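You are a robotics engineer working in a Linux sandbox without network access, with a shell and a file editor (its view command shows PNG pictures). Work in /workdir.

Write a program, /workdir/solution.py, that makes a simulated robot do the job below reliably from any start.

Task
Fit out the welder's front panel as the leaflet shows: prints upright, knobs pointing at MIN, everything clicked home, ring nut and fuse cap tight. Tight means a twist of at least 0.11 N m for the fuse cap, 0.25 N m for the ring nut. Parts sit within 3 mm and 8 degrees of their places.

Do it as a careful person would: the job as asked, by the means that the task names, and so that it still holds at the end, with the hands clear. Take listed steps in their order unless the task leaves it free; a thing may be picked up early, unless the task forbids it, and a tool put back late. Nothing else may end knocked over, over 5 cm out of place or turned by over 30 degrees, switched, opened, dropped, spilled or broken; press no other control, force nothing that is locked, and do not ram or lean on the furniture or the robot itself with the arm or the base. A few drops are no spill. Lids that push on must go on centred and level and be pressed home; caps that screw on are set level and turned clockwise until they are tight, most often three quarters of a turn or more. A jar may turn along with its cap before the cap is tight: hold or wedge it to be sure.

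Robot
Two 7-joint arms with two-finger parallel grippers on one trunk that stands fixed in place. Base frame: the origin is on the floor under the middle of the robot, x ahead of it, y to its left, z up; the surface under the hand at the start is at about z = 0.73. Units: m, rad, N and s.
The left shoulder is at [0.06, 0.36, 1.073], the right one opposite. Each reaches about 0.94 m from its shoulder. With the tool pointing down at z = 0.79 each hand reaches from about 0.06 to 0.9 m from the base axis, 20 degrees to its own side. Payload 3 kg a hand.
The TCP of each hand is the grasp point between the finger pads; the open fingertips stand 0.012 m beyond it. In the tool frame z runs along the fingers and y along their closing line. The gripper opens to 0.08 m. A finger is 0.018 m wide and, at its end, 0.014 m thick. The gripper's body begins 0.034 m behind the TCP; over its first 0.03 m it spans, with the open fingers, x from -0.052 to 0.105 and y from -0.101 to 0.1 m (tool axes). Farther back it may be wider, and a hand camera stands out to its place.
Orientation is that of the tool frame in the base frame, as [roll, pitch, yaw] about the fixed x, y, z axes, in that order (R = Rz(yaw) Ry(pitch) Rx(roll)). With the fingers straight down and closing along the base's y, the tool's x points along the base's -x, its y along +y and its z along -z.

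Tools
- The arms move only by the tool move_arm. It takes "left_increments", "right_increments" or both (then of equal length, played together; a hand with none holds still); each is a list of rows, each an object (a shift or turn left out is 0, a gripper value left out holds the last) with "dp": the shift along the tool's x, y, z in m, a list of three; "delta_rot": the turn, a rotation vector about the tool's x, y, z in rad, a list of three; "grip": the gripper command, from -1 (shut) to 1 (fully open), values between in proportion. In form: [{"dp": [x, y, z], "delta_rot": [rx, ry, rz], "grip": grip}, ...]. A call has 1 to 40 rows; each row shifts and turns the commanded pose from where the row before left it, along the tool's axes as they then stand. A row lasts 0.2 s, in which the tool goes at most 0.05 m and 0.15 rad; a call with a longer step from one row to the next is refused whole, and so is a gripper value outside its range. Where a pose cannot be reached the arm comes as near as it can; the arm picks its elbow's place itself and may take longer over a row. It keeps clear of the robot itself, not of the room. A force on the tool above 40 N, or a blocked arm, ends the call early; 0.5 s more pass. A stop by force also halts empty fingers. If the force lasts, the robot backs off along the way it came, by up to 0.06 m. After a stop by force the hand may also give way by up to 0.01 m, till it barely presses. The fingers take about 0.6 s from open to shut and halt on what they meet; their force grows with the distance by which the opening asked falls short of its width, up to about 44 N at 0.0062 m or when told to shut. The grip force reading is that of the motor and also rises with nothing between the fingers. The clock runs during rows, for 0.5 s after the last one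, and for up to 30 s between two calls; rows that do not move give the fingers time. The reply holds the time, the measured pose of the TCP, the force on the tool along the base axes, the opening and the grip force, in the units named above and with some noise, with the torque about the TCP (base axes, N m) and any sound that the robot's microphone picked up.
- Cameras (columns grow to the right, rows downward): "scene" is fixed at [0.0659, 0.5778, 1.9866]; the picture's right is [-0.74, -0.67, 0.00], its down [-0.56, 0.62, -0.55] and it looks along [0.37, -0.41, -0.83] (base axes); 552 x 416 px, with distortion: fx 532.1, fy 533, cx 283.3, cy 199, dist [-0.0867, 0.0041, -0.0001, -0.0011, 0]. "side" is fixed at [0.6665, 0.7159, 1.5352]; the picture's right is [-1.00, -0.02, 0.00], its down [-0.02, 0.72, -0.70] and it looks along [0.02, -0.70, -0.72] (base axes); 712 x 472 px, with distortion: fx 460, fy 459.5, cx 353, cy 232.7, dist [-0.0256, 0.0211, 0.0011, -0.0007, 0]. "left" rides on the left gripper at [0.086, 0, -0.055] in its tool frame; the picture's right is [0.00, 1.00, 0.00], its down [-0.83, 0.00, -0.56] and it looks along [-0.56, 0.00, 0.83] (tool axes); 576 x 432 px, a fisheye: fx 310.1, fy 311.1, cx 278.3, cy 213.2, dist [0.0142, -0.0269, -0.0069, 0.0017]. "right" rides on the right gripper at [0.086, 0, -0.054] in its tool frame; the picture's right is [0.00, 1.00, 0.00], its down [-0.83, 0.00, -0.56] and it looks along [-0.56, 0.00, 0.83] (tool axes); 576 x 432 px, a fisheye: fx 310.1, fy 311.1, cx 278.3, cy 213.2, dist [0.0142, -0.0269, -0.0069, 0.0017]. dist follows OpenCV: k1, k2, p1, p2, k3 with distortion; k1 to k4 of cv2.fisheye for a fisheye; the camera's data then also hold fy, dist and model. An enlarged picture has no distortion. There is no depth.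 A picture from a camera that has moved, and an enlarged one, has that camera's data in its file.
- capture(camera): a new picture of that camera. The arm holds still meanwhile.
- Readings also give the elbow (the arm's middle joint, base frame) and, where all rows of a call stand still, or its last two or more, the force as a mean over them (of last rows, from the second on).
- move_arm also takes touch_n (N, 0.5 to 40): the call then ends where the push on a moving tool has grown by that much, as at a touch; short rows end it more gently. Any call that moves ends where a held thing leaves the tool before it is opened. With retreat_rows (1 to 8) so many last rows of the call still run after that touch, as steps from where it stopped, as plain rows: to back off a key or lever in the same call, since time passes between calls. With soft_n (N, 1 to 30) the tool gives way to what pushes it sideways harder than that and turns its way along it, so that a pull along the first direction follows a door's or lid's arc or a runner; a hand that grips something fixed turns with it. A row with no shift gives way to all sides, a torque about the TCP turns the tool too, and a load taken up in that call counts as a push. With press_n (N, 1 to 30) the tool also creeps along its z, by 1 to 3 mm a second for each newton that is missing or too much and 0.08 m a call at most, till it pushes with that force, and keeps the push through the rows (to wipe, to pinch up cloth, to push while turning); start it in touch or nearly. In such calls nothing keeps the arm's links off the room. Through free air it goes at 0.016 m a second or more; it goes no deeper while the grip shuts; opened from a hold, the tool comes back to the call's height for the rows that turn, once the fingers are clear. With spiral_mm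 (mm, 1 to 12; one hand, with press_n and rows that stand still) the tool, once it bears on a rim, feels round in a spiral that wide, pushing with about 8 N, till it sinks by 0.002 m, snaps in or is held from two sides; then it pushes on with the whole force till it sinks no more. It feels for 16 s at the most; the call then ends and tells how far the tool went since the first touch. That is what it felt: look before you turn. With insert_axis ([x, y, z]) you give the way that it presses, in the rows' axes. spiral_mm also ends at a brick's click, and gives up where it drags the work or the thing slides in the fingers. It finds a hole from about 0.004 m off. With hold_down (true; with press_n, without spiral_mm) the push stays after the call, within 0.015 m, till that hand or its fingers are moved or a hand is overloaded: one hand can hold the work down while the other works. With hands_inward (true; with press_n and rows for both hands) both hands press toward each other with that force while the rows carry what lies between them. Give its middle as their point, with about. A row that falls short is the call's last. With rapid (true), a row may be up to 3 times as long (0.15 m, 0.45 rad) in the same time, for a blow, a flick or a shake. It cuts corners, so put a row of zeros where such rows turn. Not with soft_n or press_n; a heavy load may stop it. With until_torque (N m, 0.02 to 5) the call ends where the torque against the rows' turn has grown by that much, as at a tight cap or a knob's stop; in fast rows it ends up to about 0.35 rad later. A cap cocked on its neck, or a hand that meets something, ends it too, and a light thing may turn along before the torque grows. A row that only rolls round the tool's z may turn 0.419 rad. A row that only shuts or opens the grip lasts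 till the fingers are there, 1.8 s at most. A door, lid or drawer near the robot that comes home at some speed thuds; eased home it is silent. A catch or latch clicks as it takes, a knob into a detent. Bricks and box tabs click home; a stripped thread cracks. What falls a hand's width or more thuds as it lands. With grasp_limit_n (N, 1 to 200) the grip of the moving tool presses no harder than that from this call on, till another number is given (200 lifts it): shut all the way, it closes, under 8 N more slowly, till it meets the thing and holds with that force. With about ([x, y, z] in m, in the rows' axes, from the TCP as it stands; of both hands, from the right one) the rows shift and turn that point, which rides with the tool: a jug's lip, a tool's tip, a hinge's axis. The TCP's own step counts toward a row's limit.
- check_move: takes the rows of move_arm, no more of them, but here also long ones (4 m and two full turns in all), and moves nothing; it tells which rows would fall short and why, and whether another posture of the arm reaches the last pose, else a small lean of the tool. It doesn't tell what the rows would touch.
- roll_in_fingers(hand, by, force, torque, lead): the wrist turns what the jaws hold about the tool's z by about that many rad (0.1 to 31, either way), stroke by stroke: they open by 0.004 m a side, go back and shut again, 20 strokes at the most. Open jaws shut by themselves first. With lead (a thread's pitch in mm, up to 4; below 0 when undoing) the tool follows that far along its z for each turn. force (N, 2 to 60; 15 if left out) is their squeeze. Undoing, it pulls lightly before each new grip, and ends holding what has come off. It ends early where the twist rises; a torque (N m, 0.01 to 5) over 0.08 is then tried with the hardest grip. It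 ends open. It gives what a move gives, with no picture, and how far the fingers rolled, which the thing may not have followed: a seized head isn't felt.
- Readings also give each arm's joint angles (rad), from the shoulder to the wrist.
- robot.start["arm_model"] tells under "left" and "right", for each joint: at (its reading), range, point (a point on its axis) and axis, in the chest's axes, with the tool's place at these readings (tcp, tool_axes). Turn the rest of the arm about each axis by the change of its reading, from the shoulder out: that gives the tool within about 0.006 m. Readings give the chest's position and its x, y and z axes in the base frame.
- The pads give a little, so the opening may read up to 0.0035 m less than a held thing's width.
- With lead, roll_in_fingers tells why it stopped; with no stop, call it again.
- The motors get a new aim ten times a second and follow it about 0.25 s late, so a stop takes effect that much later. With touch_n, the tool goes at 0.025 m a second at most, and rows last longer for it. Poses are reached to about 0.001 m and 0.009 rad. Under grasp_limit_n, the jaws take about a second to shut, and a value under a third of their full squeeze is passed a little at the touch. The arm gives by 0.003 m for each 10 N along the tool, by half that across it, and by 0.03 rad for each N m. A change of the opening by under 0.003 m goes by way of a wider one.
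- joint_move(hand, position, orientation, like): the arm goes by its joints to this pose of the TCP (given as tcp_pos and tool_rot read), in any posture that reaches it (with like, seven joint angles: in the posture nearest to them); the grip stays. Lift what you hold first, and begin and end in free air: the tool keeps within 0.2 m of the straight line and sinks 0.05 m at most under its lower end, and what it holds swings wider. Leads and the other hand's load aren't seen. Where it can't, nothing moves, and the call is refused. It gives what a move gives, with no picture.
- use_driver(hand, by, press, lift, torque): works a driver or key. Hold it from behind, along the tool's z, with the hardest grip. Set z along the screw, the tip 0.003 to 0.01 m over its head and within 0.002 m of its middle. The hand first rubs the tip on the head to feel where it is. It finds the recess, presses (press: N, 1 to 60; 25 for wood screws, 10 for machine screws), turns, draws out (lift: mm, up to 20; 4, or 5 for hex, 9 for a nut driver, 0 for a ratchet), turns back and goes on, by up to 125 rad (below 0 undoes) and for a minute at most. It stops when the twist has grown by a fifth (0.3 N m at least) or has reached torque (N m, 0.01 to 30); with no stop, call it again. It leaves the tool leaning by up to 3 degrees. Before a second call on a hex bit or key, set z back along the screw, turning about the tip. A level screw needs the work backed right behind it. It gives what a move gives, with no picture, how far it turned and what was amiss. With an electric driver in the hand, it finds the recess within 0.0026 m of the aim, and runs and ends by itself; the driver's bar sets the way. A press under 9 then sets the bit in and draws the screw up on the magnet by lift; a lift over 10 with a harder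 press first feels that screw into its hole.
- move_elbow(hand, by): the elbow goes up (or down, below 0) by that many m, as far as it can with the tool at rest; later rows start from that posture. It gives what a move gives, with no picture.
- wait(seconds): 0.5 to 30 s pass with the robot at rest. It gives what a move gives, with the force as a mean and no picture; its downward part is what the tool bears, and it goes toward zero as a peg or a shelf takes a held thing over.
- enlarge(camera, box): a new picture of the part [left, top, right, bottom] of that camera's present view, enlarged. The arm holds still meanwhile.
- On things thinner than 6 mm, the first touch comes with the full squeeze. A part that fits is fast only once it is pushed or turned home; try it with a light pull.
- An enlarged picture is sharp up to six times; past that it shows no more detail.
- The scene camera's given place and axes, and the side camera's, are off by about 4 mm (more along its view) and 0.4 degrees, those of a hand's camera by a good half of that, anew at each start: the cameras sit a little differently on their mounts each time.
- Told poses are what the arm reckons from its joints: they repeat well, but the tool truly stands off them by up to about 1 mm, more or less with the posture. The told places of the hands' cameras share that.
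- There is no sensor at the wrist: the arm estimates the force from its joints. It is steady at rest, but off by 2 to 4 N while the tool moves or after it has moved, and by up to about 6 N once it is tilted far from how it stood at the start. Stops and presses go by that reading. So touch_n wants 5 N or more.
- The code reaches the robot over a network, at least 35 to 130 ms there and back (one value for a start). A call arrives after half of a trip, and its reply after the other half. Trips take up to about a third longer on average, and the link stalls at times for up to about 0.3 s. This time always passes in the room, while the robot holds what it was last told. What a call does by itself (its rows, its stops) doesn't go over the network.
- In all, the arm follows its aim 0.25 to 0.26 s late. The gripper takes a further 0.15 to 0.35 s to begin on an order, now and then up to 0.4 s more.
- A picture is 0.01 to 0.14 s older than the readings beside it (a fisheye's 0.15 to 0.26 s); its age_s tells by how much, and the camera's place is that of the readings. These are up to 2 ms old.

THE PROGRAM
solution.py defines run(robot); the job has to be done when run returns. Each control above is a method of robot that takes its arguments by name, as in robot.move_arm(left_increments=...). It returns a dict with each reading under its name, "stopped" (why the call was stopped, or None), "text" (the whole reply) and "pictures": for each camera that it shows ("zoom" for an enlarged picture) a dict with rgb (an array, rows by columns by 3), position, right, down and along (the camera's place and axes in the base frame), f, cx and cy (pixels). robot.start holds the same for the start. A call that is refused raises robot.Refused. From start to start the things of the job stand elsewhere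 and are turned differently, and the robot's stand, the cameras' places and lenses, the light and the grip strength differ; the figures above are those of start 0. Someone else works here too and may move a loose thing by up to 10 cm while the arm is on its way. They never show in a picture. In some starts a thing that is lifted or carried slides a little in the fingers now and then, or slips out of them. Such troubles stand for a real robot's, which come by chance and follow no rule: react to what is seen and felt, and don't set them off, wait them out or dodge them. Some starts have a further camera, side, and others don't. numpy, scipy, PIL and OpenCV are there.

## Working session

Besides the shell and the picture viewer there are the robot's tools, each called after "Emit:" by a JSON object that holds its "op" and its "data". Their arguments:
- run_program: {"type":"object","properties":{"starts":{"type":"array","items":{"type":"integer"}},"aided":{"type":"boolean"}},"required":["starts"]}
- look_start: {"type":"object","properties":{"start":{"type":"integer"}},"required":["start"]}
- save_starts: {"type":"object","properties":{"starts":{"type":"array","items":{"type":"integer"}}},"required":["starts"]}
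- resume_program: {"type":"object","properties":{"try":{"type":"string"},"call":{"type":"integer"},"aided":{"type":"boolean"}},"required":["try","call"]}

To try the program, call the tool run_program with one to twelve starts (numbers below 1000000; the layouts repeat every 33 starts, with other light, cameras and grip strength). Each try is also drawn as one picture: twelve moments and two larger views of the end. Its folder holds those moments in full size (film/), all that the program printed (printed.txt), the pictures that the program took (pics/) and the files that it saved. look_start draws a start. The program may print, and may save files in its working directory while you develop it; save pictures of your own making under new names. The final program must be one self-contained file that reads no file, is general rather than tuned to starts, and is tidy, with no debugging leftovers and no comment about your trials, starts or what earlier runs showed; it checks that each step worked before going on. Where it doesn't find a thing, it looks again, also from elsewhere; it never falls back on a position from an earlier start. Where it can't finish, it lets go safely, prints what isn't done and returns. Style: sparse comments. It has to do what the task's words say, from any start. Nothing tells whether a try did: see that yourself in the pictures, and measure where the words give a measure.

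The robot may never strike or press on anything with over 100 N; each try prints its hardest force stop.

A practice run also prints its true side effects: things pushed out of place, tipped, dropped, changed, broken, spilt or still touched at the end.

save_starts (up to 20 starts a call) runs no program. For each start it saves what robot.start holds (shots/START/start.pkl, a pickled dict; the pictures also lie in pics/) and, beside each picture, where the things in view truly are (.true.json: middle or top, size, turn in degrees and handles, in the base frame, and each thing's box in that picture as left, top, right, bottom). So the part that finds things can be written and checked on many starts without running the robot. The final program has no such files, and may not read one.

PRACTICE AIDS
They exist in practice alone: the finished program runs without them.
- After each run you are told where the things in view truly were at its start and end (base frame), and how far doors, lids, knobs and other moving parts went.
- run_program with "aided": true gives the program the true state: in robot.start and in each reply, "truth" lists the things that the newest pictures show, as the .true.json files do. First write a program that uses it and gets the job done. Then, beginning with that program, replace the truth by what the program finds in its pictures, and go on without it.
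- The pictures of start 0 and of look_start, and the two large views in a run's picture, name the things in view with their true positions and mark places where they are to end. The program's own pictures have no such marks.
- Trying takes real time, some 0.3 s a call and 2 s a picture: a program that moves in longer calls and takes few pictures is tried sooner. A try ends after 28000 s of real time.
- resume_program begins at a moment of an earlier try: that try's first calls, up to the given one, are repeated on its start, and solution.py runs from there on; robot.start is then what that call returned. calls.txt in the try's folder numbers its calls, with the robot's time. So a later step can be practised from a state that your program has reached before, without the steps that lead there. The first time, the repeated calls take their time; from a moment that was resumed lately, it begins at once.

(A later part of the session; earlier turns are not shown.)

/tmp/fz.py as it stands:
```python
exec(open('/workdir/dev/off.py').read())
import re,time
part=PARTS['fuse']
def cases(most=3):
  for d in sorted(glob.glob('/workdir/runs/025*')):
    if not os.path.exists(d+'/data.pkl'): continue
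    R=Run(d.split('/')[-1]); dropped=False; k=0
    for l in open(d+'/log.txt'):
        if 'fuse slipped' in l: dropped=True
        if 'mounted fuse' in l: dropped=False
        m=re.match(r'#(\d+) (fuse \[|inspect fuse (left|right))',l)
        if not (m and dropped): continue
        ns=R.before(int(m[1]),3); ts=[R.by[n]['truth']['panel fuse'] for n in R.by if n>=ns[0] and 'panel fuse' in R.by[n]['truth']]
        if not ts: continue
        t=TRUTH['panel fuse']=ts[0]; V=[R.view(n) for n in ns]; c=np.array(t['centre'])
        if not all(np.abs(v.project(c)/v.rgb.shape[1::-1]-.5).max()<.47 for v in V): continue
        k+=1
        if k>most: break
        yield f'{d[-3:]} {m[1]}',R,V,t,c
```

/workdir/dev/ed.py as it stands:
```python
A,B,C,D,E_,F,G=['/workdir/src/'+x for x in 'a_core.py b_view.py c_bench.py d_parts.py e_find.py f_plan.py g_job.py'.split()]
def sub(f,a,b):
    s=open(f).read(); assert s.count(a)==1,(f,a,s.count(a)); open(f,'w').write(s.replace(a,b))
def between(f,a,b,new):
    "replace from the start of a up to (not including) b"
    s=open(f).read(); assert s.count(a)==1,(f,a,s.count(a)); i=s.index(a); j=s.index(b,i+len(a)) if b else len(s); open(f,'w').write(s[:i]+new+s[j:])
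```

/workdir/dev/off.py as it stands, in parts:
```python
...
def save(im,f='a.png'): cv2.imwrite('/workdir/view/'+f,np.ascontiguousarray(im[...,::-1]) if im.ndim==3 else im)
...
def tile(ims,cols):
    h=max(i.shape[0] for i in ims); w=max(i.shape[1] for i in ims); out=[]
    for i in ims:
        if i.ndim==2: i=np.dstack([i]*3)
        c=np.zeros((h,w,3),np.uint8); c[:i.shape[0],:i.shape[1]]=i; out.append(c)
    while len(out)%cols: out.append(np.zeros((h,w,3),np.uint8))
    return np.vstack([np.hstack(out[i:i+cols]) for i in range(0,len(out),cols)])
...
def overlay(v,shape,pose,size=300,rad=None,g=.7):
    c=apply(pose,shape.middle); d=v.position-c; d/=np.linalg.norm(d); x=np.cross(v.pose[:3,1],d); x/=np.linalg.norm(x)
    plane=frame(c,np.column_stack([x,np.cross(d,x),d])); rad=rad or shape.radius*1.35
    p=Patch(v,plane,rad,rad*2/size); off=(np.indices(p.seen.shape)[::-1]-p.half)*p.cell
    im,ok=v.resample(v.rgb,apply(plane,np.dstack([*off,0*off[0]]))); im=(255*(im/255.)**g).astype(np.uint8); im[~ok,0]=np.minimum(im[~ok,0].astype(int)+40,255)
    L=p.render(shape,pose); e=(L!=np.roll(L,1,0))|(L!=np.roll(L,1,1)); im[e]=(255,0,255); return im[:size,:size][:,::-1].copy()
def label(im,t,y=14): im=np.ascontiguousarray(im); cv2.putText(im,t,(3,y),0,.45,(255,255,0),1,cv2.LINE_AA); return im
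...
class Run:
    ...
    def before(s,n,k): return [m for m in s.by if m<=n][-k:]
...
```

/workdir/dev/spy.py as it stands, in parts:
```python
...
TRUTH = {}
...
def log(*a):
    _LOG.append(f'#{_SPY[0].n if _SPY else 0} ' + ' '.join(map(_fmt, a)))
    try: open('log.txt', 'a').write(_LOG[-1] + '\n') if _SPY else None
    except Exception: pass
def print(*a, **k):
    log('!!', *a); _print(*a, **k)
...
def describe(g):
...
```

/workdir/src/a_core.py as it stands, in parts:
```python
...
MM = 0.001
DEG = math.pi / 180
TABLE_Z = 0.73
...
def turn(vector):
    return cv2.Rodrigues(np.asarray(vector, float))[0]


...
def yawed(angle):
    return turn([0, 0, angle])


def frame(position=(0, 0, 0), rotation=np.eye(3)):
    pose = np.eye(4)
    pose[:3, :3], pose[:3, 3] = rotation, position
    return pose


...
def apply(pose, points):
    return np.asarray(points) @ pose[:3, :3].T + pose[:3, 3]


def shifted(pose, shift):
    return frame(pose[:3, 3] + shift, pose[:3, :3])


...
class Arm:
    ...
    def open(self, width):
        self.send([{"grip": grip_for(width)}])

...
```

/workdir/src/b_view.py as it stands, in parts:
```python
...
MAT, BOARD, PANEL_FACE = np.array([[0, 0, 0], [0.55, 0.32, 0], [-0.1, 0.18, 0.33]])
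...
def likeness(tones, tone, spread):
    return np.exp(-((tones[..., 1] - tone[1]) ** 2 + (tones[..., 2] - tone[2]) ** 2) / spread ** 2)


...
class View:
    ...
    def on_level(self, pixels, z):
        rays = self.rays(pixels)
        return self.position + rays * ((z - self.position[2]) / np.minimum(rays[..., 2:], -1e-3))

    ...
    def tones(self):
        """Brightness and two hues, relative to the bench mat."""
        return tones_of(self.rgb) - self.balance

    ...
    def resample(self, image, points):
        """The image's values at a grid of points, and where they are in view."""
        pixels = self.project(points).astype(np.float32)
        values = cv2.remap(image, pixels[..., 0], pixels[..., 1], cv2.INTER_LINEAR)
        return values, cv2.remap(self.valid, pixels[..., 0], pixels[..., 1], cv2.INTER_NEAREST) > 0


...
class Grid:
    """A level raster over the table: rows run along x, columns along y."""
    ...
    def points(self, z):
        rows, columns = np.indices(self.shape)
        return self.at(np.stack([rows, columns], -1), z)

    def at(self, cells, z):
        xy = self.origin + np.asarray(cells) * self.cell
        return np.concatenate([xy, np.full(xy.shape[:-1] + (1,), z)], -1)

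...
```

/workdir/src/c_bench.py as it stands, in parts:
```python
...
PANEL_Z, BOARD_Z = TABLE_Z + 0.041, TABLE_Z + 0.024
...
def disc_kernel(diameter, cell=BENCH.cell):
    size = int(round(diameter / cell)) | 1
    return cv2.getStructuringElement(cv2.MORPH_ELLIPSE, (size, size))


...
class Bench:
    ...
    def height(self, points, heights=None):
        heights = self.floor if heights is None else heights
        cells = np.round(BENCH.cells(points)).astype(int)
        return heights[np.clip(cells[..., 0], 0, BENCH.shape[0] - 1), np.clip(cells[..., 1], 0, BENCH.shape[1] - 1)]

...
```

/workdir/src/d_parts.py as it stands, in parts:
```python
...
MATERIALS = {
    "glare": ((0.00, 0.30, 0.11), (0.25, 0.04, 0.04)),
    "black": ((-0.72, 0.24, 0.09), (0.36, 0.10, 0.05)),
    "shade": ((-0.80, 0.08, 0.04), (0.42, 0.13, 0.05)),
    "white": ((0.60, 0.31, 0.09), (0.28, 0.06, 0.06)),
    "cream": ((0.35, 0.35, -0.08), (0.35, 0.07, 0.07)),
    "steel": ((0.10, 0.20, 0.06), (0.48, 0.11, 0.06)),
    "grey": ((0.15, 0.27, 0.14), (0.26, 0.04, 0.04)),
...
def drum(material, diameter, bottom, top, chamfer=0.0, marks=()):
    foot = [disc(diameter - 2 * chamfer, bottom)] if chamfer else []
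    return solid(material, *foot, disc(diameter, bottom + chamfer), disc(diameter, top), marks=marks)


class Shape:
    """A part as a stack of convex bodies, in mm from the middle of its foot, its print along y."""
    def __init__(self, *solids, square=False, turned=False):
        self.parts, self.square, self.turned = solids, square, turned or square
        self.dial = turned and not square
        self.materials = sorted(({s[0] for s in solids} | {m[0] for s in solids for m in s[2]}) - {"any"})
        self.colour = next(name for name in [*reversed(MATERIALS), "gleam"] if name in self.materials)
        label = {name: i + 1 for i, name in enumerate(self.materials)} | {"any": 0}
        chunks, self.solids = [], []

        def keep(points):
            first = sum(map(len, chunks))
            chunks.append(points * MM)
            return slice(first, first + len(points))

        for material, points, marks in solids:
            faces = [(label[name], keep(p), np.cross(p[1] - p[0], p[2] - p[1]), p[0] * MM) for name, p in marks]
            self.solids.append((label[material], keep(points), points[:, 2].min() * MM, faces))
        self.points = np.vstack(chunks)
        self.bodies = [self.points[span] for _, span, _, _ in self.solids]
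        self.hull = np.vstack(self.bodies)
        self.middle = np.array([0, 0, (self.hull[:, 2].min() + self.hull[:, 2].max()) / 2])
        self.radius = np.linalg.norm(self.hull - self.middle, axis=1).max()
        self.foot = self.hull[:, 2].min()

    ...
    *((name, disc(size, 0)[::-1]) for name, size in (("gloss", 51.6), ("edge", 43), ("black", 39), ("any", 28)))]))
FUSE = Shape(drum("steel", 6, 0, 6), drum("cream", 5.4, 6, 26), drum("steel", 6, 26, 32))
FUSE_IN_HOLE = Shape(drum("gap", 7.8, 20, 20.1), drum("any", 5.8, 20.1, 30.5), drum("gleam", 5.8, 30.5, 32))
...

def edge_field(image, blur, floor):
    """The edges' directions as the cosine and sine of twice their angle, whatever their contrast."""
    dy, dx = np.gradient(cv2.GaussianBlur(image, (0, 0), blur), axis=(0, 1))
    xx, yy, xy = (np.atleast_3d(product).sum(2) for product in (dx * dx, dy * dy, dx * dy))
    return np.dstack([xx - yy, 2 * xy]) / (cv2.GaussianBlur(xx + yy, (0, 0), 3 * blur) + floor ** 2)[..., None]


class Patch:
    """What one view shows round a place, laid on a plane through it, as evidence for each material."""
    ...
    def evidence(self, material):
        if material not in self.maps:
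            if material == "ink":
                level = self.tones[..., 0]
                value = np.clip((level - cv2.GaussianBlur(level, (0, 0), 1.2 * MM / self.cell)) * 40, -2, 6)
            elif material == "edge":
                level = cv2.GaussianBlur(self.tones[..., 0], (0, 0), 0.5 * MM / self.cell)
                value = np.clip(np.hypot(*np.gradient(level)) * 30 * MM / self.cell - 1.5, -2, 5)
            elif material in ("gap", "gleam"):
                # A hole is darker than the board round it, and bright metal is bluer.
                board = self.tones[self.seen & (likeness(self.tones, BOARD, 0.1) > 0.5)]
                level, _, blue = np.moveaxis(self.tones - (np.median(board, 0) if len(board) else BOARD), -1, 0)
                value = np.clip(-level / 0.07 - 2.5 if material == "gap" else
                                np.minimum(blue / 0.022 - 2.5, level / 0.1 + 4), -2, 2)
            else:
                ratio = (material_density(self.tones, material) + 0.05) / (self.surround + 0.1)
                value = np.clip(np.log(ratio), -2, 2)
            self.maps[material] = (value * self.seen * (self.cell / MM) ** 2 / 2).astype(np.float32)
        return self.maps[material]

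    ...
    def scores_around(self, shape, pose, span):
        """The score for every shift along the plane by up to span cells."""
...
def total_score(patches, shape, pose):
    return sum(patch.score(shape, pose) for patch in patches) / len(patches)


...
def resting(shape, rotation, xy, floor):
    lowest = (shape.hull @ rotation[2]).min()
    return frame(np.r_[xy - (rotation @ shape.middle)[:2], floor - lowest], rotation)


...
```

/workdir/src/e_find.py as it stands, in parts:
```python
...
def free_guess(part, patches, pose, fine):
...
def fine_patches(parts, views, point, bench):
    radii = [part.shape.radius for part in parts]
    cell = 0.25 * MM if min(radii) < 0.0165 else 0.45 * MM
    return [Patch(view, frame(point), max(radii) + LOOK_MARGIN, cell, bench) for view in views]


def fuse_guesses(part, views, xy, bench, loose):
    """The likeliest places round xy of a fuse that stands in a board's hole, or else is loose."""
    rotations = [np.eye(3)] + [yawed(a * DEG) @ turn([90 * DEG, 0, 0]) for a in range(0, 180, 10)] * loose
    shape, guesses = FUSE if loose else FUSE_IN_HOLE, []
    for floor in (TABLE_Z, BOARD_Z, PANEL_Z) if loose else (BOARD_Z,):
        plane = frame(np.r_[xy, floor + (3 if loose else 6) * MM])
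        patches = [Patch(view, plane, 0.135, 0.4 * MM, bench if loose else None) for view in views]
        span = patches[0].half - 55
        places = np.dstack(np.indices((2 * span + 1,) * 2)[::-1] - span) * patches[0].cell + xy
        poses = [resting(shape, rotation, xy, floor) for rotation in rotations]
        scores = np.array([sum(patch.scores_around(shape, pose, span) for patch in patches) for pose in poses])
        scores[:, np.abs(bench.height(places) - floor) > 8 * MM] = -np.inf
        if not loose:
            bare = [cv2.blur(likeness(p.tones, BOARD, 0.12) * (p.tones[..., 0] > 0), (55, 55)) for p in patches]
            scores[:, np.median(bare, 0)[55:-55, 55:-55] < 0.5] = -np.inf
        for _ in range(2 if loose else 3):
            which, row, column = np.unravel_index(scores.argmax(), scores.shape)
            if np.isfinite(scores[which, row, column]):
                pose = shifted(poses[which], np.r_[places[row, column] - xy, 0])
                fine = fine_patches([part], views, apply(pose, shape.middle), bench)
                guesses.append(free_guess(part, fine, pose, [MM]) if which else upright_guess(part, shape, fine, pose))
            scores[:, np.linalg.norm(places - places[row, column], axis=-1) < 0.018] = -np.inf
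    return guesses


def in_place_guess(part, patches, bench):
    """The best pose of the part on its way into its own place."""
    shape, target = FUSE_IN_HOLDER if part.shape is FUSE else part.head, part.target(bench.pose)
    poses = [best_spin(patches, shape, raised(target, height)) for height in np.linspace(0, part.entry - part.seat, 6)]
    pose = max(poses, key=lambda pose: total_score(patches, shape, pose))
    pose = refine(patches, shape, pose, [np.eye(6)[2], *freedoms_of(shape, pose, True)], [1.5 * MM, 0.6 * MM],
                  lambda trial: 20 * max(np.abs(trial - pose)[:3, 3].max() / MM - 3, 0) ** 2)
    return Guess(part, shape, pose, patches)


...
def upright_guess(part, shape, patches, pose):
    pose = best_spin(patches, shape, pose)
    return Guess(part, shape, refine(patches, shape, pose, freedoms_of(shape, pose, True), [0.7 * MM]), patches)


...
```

View /workdir/view/a.png

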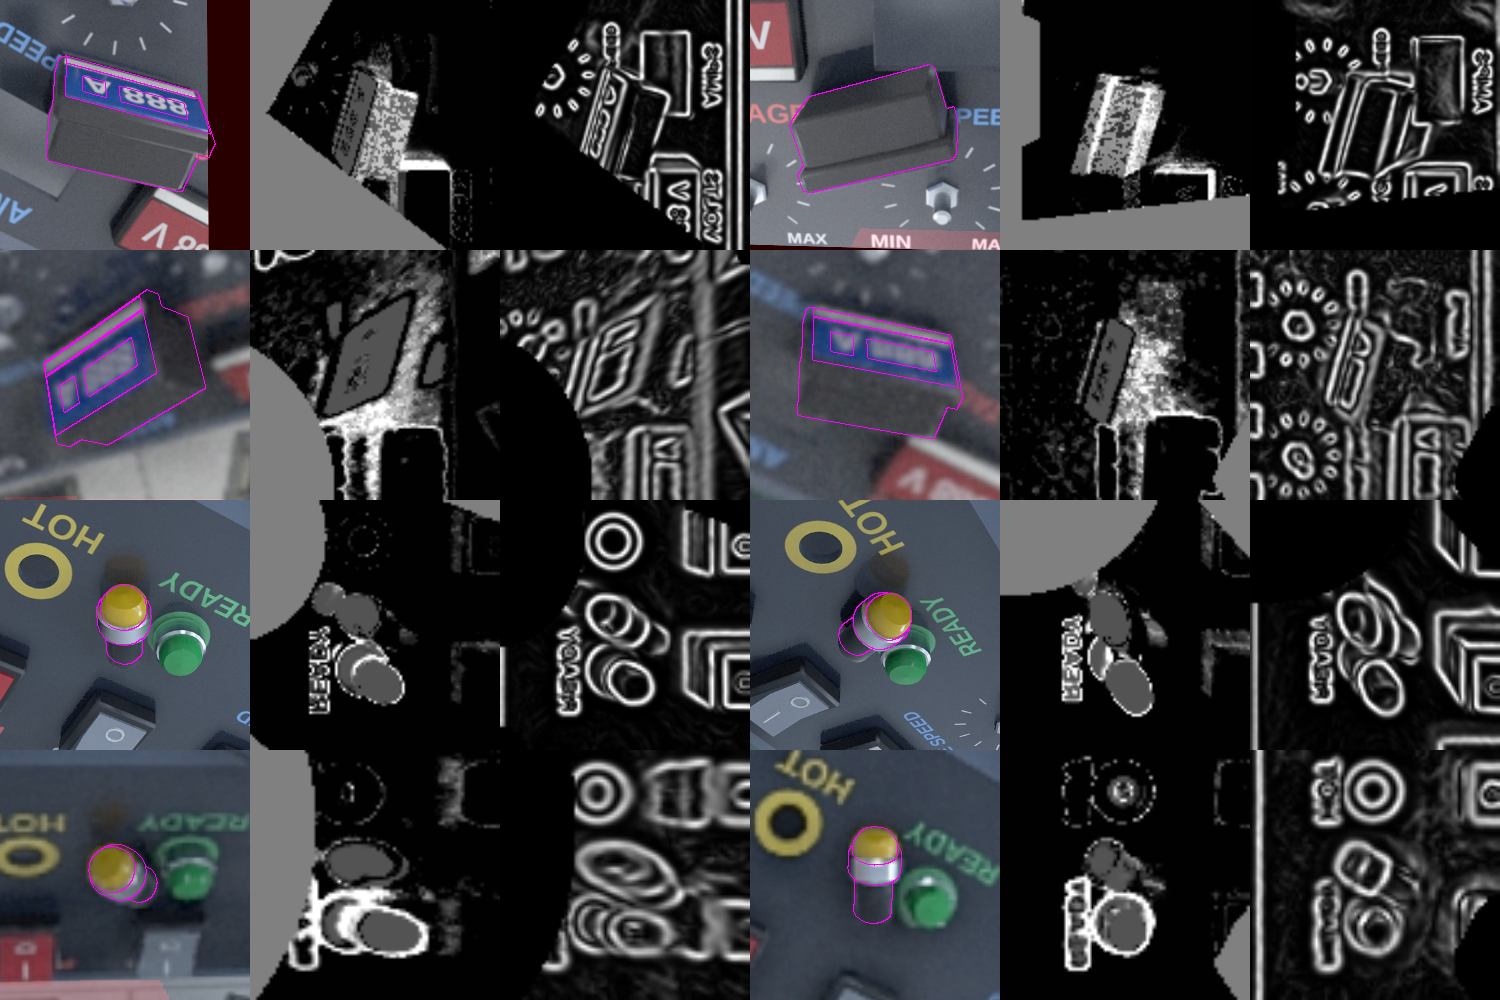

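```bash
cd /workdir; export OMP_NUM_THREADS=1; cat > /tmp/e2.py <<'E'
exec(open('/workdir/dev/ed.py').read())
sub(D,'''FUSE = Shape(drum("steel", 6, 0, 6), drum("cream", 5.4, 6, 26), drum("steel", 6, 26, 32))''','''FUSE = Shape(drum("glint", 6, 0, 6), drum("cream", 5.6, 6, 26), drum("glint", 6, 26, 32))''')
sub(D,'''    "cream": ((0.35, 0.35, -0.08), (0.35, 0.07, 0.07)),
''','')
sub(D,'''[*reversed(MATERIALS), "gleam"]''','''[*reversed(MATERIALS), "gleam", "glint"]''')
sub(D,'''            elif material in ("gap", "gleam"):''','''            elif material == "cream":
                value = 2 * likeness(self.tones, (0, 0.33, 0), 0.25) - 1.7
            elif material == "glint":
                value = np.clip(glints(self.tones, self.cell) - 0.5, -0.5, 2)
            elif material in ("gap", "gleam"):''')
sub(D,'''def edge_field(''','''def glints(tones, cell):
    """Small spots that are bluer or brighter than what is round them, as bare metal is."""
    shine = cv2.GaussianBlur(tones[..., 2] / 0.025 + tones[..., 0] / 0.25, (0, 0), 0.7 * MM / cell)
    return cv2.morphologyEx(shine, cv2.MORPH_TOPHAT, disc_kernel(11 * MM, cell)) - 1


def edge_field(''')
between(E_,'def fuse_guesses(','def in_place_guess(','''def fuse_in_board(part, views, xy, bench):
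    """The likeliest places round xy of a fuse that stands in a board's hole."""
    patches = [Patch(view, frame(np.r_[xy, BOARD_Z + 6 * MM]), 0.135, 0.4 * MM) for view in views]
    span, pose, guesses = patches[0].half - 55, resting(FUSE_IN_HOLE, np.eye(3), xy, BOARD_Z), []
    places = np.dstack(np.indices((2 * span + 1,) * 2)[::-1] - span) * patches[0].cell + xy
    scores = sum(patch.scores_around(FUSE_IN_HOLE, pose, span) for patch in patches)
    bare = [cv2.blur(likeness(p.tones, BOARD, 0.12) * (p.tones[..., 0] > 0), (55, 55)) for p in patches]
    scores[(np.median(bare, 0)[55:-55, 55:-55] < 0.5) | ~bench.height(places, bench.boards)] = -np.inf
    while len(guesses) < 3 and np.isfinite(scores.max()):
        place = places[np.unravel_index(scores.argmax(), scores.shape)]
        found = shifted(pose, np.r_[place - xy, 0])
        fine = fine_patches([part], views, apply(found, FUSE_IN_HOLE.middle), bench)
        guesses.append(upright_guess(part, FUSE_IN_HOLE, fine, found))
        scores[np.linalg.norm(places - place, axis=-1) < 0.018] = -np.inf
    return guesses


def glinting_points(views, xy, reach, bench, count):
    """Points over the bench at which all the views show a glint."""
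    grid = Grid((xy[0] - reach, xy[0] + reach), (xy[1] - reach, xy[1] + reach), 1.5 * MM)
    levels = TABLE_Z + np.arange(3, 76, 2) * MM
    maps = []
    for view in views:
        cell = np.linalg.norm(view.position - np.r_[xy, BOARD_Z]) / view.focal[0]
        maps.append(cv2.GaussianBlur(np.clip(glints(view.tones, cell), 0, 4), (0, 0), 1.5 * MM / cell))
    shown = [[np.prod(view.resample(spots, grid.points(z)), 0) for view, spots in zip(views, maps)] for z in levels]
    over = levels[:, None, None] - bench.height(grid.points(0))
    shown = np.sqrt(shown).mean(1) * (over > -4 * MM) * (over < 0.036)
    peaks = np.argwhere((shown == ndimage.maximum_filter(shown, 7)) & (shown > 0.5))
    return [grid.at(peak[1:], levels[peak[0]]) for peak in sorted(peaks, key=lambda p: -shown[tuple(p)])[:count]]


def loose_fuse(part, views, xy, reach, bench):
    """The likeliest poses round xy of a fuse that lies, leans or stands free, found from one of its caps."""
    rotations = [yawed(a) @ turn([tilt * DEG, 0, 0]) for tilt in range(0, 91, 15)
                 for a in np.linspace(0, 2 * math.pi, 1 + int(30 * math.sin(tilt * DEG)), endpoint=False)]
    rough = []
    for point in glinting_points(views, xy, reach, bench, round(300 * reach)):
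        patches = [Patch(view, frame(point), 0.05, 0.7 * MM, bench) for view in views]
        poses = [frame(point - 0.03 * rotation[:, 2], rotation) for rotation in rotations]
        poses = [pose for pose in poses if pose[2, 3] > TABLE_Z - 3 * MM]
        rough.append(free_guess(part, patches, max(poses, key=lambda pose: total_score(patches, FUSE, pose)), [2 * MM]))
    guesses = []
    for guess in sorted(rough, key=lambda guess: -guess.score)[:3]:
        fine = fine_patches([part], views, guess.middle, bench)
        guesses.append(free_guess(part, fine, guess.pose, (1.5 * MM, 0.6 * MM)))
    return guesses


''')
E
python3 /tmp/e2.py; cat > /tmp/b6.py <<'E'
exec(open('/tmp/fz.py').read())
ims=[]
for name,R,V,t,c in cases(3):
    t0=time.time(); xy=V[0].on_level(np.array([288.,288.]),BOARD_Z)[:2]; reach=.14
    if np.abs(c[:2]-xy).max()>.13: xy=c[:2]+.03
    P=glinting_points(V,xy,reach,R.B,200); d=np.linalg.norm(np.array(P)-c,axis=1); 
    G=sorted(loose_fuse(part,V,xy,reach,R.B),key=lambda g:-g.score)
    print(name,t['centre'],t['tilt'],len(P),np.flatnonzero(abs(d-.014)<.005)[:3],[describe(g)+f' s{g.score:.0f}' for g in G[:3]],f'{time.time()-t0:.0f}s',flush=True)
    ims+=[label(overlay(v,FUSE,G[0].pose,160,.025),name) for v in V]
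save(tile(ims,9))
E
rm -f view/a.png; python3 /tmp/b6.py
```

```text
135 567 [0.598, -0.239, 0.746] 0 124 [ 1 13 32] ['160/56/w3141 e0.4,0.2 s293', '84/16/w187 e1.6,-0.1 T78/0 s179', '86/59/w655 FAR@0.666,-0.202 T88/0 s161'] 8s
135 580 [0.598, -0.239, 0.746] 0 40 [0 8] ['121/51/w1029 e-0.4,0.4 T1/0 s211', '56/49/w319 FAR@0.586,-0.246 T79/0 s148', '92/66/w629 FAR@0.598,-0.245 T28/0 s130'] 8s
135 609 [0.598, -0.239, 0.746] 0 71 [ 0 16 31] ['141/58/w1604 e-0.3,0.4 T1/0 s245', '53/41/w233 FAR@0.571,-0.224 T82/0 s134', '52/32/w170 FAR@0.703,-0.223 T90/0 s128'] 8s
140 712 [0.536, -0.343, 0.764] 28 79 [ 4 66] ['95/24/w364 e0.6,0.3 T28/28 s201', '42/33/w145 FAR@0.611,-0.223 T91/28 s131', '56/32/w172 FAR@0.546,-0.205 T91/28 s119'] 9s
140 721 [0.536, -0.343, 0.764] 28 59 [0] ['79/57/w570 FAR@0.579,-0.224 T89/28 s157', '70/56/w400 FAR@0.599,-0.224 T92/28 s127', '60/22/w129 e4.8,-4.7,z5.7 T59/28 s121'] 9s
160 644 [0.651, -0.172, 0.754] 11 59 [2 8] ['126/53/w791 e-0.5,-0.5,z1.5 T12/11 s149', '57/23/w130 e-2.5,-1.8,z-6.3 T83/11 s122', '135/63/w728 FAR@0.711,-0.152 T92/11 s107'] 9s
160 654 [0.651, -0.172, 0.754] 11 127 [11 47 50] ['68/66/w455 FAR@0.749,-0.152 T96/11 s128', '56/54/w304 FAR@0.726,-0.152 T90/11 s124', '63/62/w360 FAR@0.793,-0.152 T88/11 s114'] 9s
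160 715 [0.651, -0.172, 0.754] 11 59 [ 6 12 24] ['69/11/w103 e-1.5,3.5,z4.2 T1/11 s177', '35/13/w35 FAR@0.734,-0.175 T91/11 s97', '50/64/w232 FAR@0.780,-0.154 T96/11 s90'] 9s
162 597 [0.577, -0.265, 0.77] 0 130 [1] ['118/28/w585 e0.5,0.3 T1/0 s218', '63/28/w197 FAR@0.590,-0.223 T88/0 s142', '48/49/w191 FAR@0.678,-0.150 T15/0 s103'] 8s
162 605 [0.577, -0.265, 0.77] 0 21 [0 4] ['78/19/w219 e2.1,-2.8,z1.6 T17/0 s183', '70/35/w297 FAR@0.553,-0.224 T3/0 s154', '64/54/w379 FAR@0.556,-0.224 T17/0 s136'] 5s
162 623 [0.577, -0.265, 0.77] 0 31 [0 1 2] ['88/22/w235 e0.5,0.1 T1/0 s155', '51/-18/w5 FAR@0.623,-0.260 T89/0 s118', '40/-0/w3 FAR@0.622,-0.269 T88/0 s98'] 6s
164 869 [0.571, -0.201, 0.757] 90 109 [2 3] ['124/63/w1709 e0.4,0.7 T90/90 s275', '124/62/w1675 e0.4,0.7 T89/90 s273', '74/40/w333 FAR@0.581,-0.123 T89/90 s143'] 8s
164 880 [0.571, -0.201, 0.757] 90 34 [0 1] ['114/58/w1450 e0.6,0.5 T93/90 s272', '112/58/w1395 e0.6,0.5 T88/90 s267', '62/44/w350 FAR@0.687,-0.124 T93/90 s161'] 7s
164 914 [0.571, -0.201, 0.757] 90 11 [0 1] ['107/57/w1320 e0.0,0.6 T89/90 s271', '107/58/w1341 e-0.0,0.6 T90/90 s270', '49/32/w85 FAR@0.611,-0.168 T69/90 s69'] 4s
```

View /workdir/view/a.png

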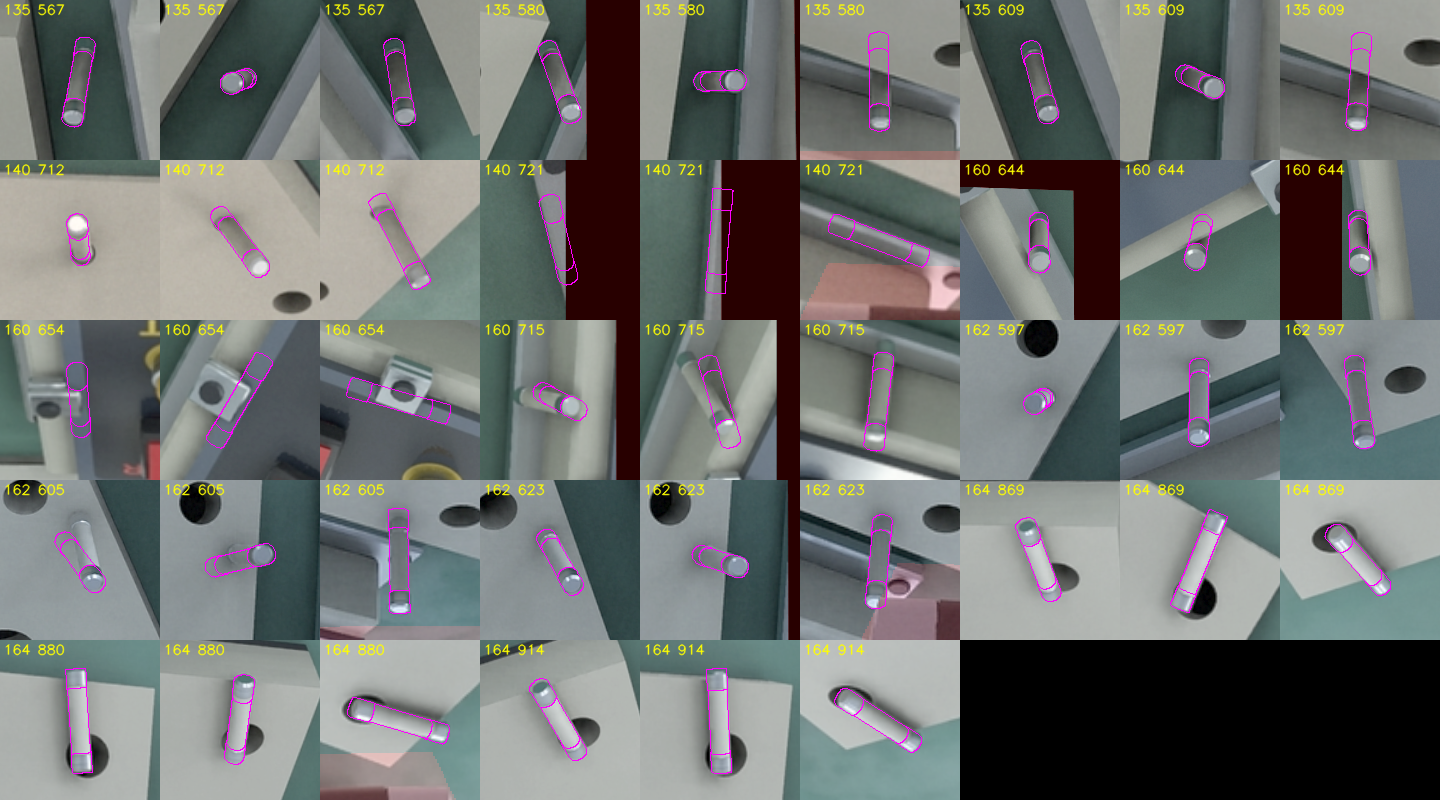

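```bash
cd /workdir; export OMP_NUM_THREADS=1; cat > /tmp/e3.py <<'E'
exec(open('/workdir/dev/ed.py').read())
between(E_,'def loose_fuse(','def in_place_guess(','''def loose_fuse(part, views, xy, reach, bench):
    """The likeliest poses round xy of a fuse that lies, leans or stands free, found from one of its caps."""
    rotations = [yawed(a) @ turn([tilt * DEG, 0, 0]) for tilt in range(0, 91, 15)
                 for a in np.linspace(0, 2 * math.pi, 1 + int(30 * math.sin(tilt * DEG)), endpoint=False)]
    rough, guesses = [], []
    for point in glinting_points(views, xy, reach, bench, round(300 * reach)):
        patches = [Patch(view, frame(point), 0.065, 0.7 * MM, bench) for view in views]
        poses = [frame(point - 0.03 * rotation[:, 2], rotation) for rotation in rotations]
        poses.sort(key=lambda pose: -total_score(patches, FUSE, pose) * (pose[2, 3] > TABLE_Z - 3 * MM))
        guess = max((free_guess(part, patches, pose, [2 * MM]) for pose in poses[:1 if reach > 0.1 else 4]),
                    key=lambda guess: guess.score)
        # An edge of the jig looks like a rod too, but it goes on past the ends.
        beyond = [total_score(patches, FUSE, guess.pose @ frame((0, 0, step))) for step in (-0.027, 0.027)]
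        rough.append((guess, np.clip(1.15 - max(beyond) / max(guess.score, 1), 0, 1)))
    for guess, share in sorted(rough, key=lambda entry: -entry[0].score * entry[1])[:3]:
        fine = fine_patches([part], views, guess.middle, bench)
        guess = free_guess(part, fine, guess.pose, (1.5 * MM, 0.6 * MM))
        guess.score *= share
        guess.agreement = guess.colour = guess.score / 200 - 0.25
        guesses.append(guess)
    return guesses


''')
E
python3 /tmp/e3.py; python3 /tmp/b6.py; cat > /tmp/b7.py <<'E'
exec(open('/tmp/fz.py').read())
for d in sorted(glob.glob('/workdir/runs/02[35]*'))[::2]:
    if not os.path.exists(d+'/data.pkl'): continue
    R=Run(d.split('/')[-1])
    for l in open(d+'/log.txt'):
        m=re.match(r'#(\d+) (fuse \[|inspect fuse (left|right))',l)
        if not m: continue
        ns=R.before(int(m[1]),3); ts=[R.by[n]['truth']['panel fuse'] for n in R.by if n>=ns[0] and 'panel fuse' in R.by[n]['truth']]
        t=TRUTH['panel fuse']=ts[0]; V=[R.view(n) for n in ns]; c=np.array(t['centre'])
        print(d[-3:],l[:100].strip(),'|',[describe(g)+f' s{g.score:.0f}' for g in loose_fuse(part,V,c[:2],.03,R.B)],flush=True); break
E
python3 /tmp/b7.py
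```

```text
135 567 [0.598, -0.239, 0.746] 0 124 [ 1 13 32] ['122/122/w5194 e0.4,0.2 s293', '65/65/w601 e1.6,-0.1 T78/0 s179', '-3/-3/w0 FAR@0.604,-0.099 T15/0 s44'] 14s
135 580 [0.598, -0.239, 0.746] 0 40 [0 8] ['61/61/w512 e-0.4,0.4 T1/0 s172', '25/25/w52 FAR@0.750,-0.225 T102/0 s101', '22/22/w38 FAR@0.572,-0.227 T62/0 s95'] 10s
135 609 [0.598, -0.239, 0.746] 0 71 [ 0 16 31] ['98/98/w1863 e-0.3,0.4 T1/0 s245', '22/22/w34 FAR@0.567,-0.224 T68/0 s93', '14/14/w13 FAR@0.744,-0.223 T88/0 s79'] 10s
140 712 [0.536, -0.343, 0.764] 28 79 [ 4 66] ['76/76/w920 e0.6,0.3 T28/28 s201', '44/44/w212 FAR@0.556,-0.207 T35/28 s138', '30/30/w78 FAR@0.566,-0.226 T62/28 s110'] 10s
140 721 [0.536, -0.343, 0.764] 28 59 [0] ['36/36/w122 e4.8,-4.7,z5.7 T59/28 s121', '9/9/w4 FAR@0.636,-0.224 T89/28 s68', '7/7/w3 FAR@0.579,-0.224 T89/28 s64'] 10s
160 644 [0.651, -0.172, 0.754] 11 59 [2 8] ['49/49/w291 e-0.5,-0.5,z1.5 T12/11 s149', '26/26/w57 e-2.5,-1.8,z-6.3 T83/11 s103', '18/18/w23 e9.0,8.4,z11.7 T105/11 s87'] 10s
160 654 [0.651, -0.172, 0.754] 11 127 [11 47 50] ['39/39/w154 e-14.3,1.1,z9.6 T70/11 s128', '32/32/w95 FAR@0.715,-0.151 T39/11 s115', '15/15/w14 FAR@0.793,-0.152 T88/11 s80'] 9s
160 715 [0.651, -0.172, 0.754] 11 59 [ 6 12 24] ['59/59/w707 e-1.6,3.6,z4.4 T0/11 s168', '11/11/w7 FAR@0.780,-0.154 T96/11 s72', '8/8/w4 FAR@0.798,-0.172 T95/11 s66'] 10s
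162 597 [0.577, -0.265, 0.77] 0 130 [1] ['84/84/w1234 e0.5,0.3 T1/0 s218', '49/49/w281 e0.7,0.2,z-6.4 T1/0 s148', '17/17/w20 FAR@0.718,-0.222 T99/0 s84'] 9s
162 605 [0.577, -0.265, 0.77] 0 21 [0 4] ['72/72/w811 e1.3,-1.7,z1.3 T10/0 s194', '39/39/w151 e9.0,-9.2,z12.8 T95/0 s127', '24/24/w47 FAR@0.556,-0.224 T17/0 s99'] 6s
162 623 [0.577, -0.265, 0.77] 0 31 [0 1 2] ['52/52/w331 e0.5,0.1 T1/0 s154', '8/8/w3 FAR@0.588,-0.274 T84/0 s65', '2/2/w0 FAR@0.581,-0.258 T12/0 s53'] 7s
164 869 [0.571, -0.201, 0.757] 90 109 [2 3] ['109/109/w2579 e0.4,0.7 T90/90 s269', '89/89/w1453 e0.4,0.7 T89/90 s228', '21/21/w32 FAR@0.681,-0.123 T91/90 s92'] 9s
164 880 [0.571, -0.201, 0.757] 90 34 [0 1] ['101/101/w2060 e0.7,0.5 T91/90 s252', '92/92/w1586 e0.6,0.5 T88/90 s234', '84/84/w1247 e0.6,0.5 T93/90 s219'] 8s
164 914 [0.571, -0.201, 0.757] 90 11 [0 1] ['97/97/w1845 e-0.0,0.6 T90/90 s244', '80/80/w1075 e0.0,0.6 T89/90 s210', '6/6/w2 FAR@0.588,-0.213 T61/90 s62'] 4s
101 #411 fuse [0.713 -0.364] [50/34/w51 e0.4,0.5, -24/-45/w0 FAR@0.649,-0.446, -22/-43/w0 FAR@0.630,-0.4 | ['-3/-3/w0 e9.6,-9.2,z10.5 T75/0 s44', '-8/-8/w0 FAR@0.648,-0.345 T86/0 s34', '-7/-7/w0 e2.8,8.7,z-1.2 T93/0 s36']
105 #390 fuse [0.648 -0.37] [45/30/w36 e-0.1,-0.5, -25/-35/w0 FAR@0.583,-0.461, -22/-42/w0 FAR@0.566,-0. | ['7/7/w3 e8.2,-8.5,z7.6 T61/0 s64', '-10/-10/w0 FAR@0.576,-0.343 T5/0 s30']
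118 #402 fuse [0.7384 -0.4878] [63/47/w111 e0.4,0.6, -23/-40/w0 FAR@0.680,-0.580, -17/-38/w0 FAR@0.663,- | ['-4/-4/w0 e9.2,-8.1,z11.2 T79/0 s42', '1/1/w0 e-0.8,3.4 T94/0 s53', '-15/-15/w0 FAR@0.662,-0.481 T62/0 s20']
123 #440 fuse [0.7005 -0.3444] [47/30/w40 e-0.6,-0.3, -7/-27/w0 FAR@0.633,-0.411, -13/-35/w0 FAR@0.622,- | ['13/13/w10 e6.3,-7.1,z5.8 T44/0 s76', '-8/-8/w0 FAR@0.636,-0.324 T76/0 s34', '-16/-16/w0 e-6.4,-1.6,z15.1 T29/0 s18']
126 #374 fuse [0.6983 -0.4136] [68/51/w144 e0.3,-0.2, -31/-47/w0 FAR@0.653,-0.511, -30/-45/w0 FAR@0.632, | ['14/14/w13 e1.2,-1.7 T9/0 s79', '-5/-5/w0 FAR@0.633,-0.406 T96/0 s39', '-10/-10/w0 FAR@0.630,-0.404 T37/0 s31']
131 #388 fuse [0.6541 -0.2782] [54/40/w73 e-0.1,-0.1, -18/-40/w0 FAR@0.586,-0.354, -44/-33/w0 FAR@0.557, | ['19/19/w25 e6.5,-6.0,z4.8 T46/0 s88', '-17/-17/w0 FAR@0.596,-0.269 T87/0 s16', '-12/-12/w0 e-13.3,5.1,z-7.6 T65/0 s27']
135 #522 fuse [0.6622 -0.3578] [59/43/w92 e-0.4,-0.8, -23/-41/w0 FAR@0.591,-0.439, -14/-16/w0 FAR@0.573, | ['20/20/w30 e6.7,-11.7,z10.3 T66/0 s91', '5/5/w1 FAR@0.597,-0.303 T57/0 s60', '-4/-4/w0 e0.2,8.7,z1.5 T93/0 s42']
140 #682 fuse [0.6158 -0.3746] [41/30/w30 e1.5,-0.1, -40/-34/w0 FAR@0.549,-0.467, -29/-42/w0 FAR@0.530,- | ['16/16/w16 e3.8,-2.8,z2.1 T16/0 s82', '-25/-25/w0 FAR@0.533,-0.336 T26/0 s0']
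144 #806 fuse [0.702 -0.374] [47/32/w43 e0.6,-0.8, -23/-38/w0 FAR@0.639,-0.463, -22/-39/w0 FAR@0.618,-0. | ['14/14/w13 e7.3,-7.6,z6.4 T44/0 s78', '-6/-6/w0 FAR@0.636,-0.358 T83/0 s38', '-7/-7/w0 e2.5,7.3 T90/0 s36']
157 #570 fuse [0.751 -0.448] [78/63/w234 e0.4,0.3, -21/-37/w0 FAR@0.686,-0.533, -3/-11/w0 FAR@0.669,-0.3 | ['17/17/w20 e5.5,-3.8,z3.4 T24/0 s84', '-25/-25/w0 FAR@0.671,-0.413 T27/0 s0']
160 #608 fuse [0.7336 -0.3562] [55/41/w73 e-0.1,0.3, -19/-37/w0 FAR@0.681,-0.448, -17/-38/w0 FAR@0.661,- | ['-2/-2/w0 e8.5,-8.8,z11.7 T77/0 s45', '-4/-4/w0 e0.9,8.5,z-1.3 T91/0 s42', '-8/-8/w0 FAR@0.660,-0.324 T109/0 s35']
163 #459 fuse [0.6024 -0.38] [73/57/w185 e1.1,0.7, -0/-21/w0 FAR@0.517,-0.367, -45/-68/w0 FAR@0.554,-0.2 | ['22/22/w37 e2.1,-1.1 T9/0 s94', '-5/-5/w0 FAR@0.561,-0.359 T64/0 s40', '7/7/w2 FAR@0.527,-0.343 T72/0 s63']
```

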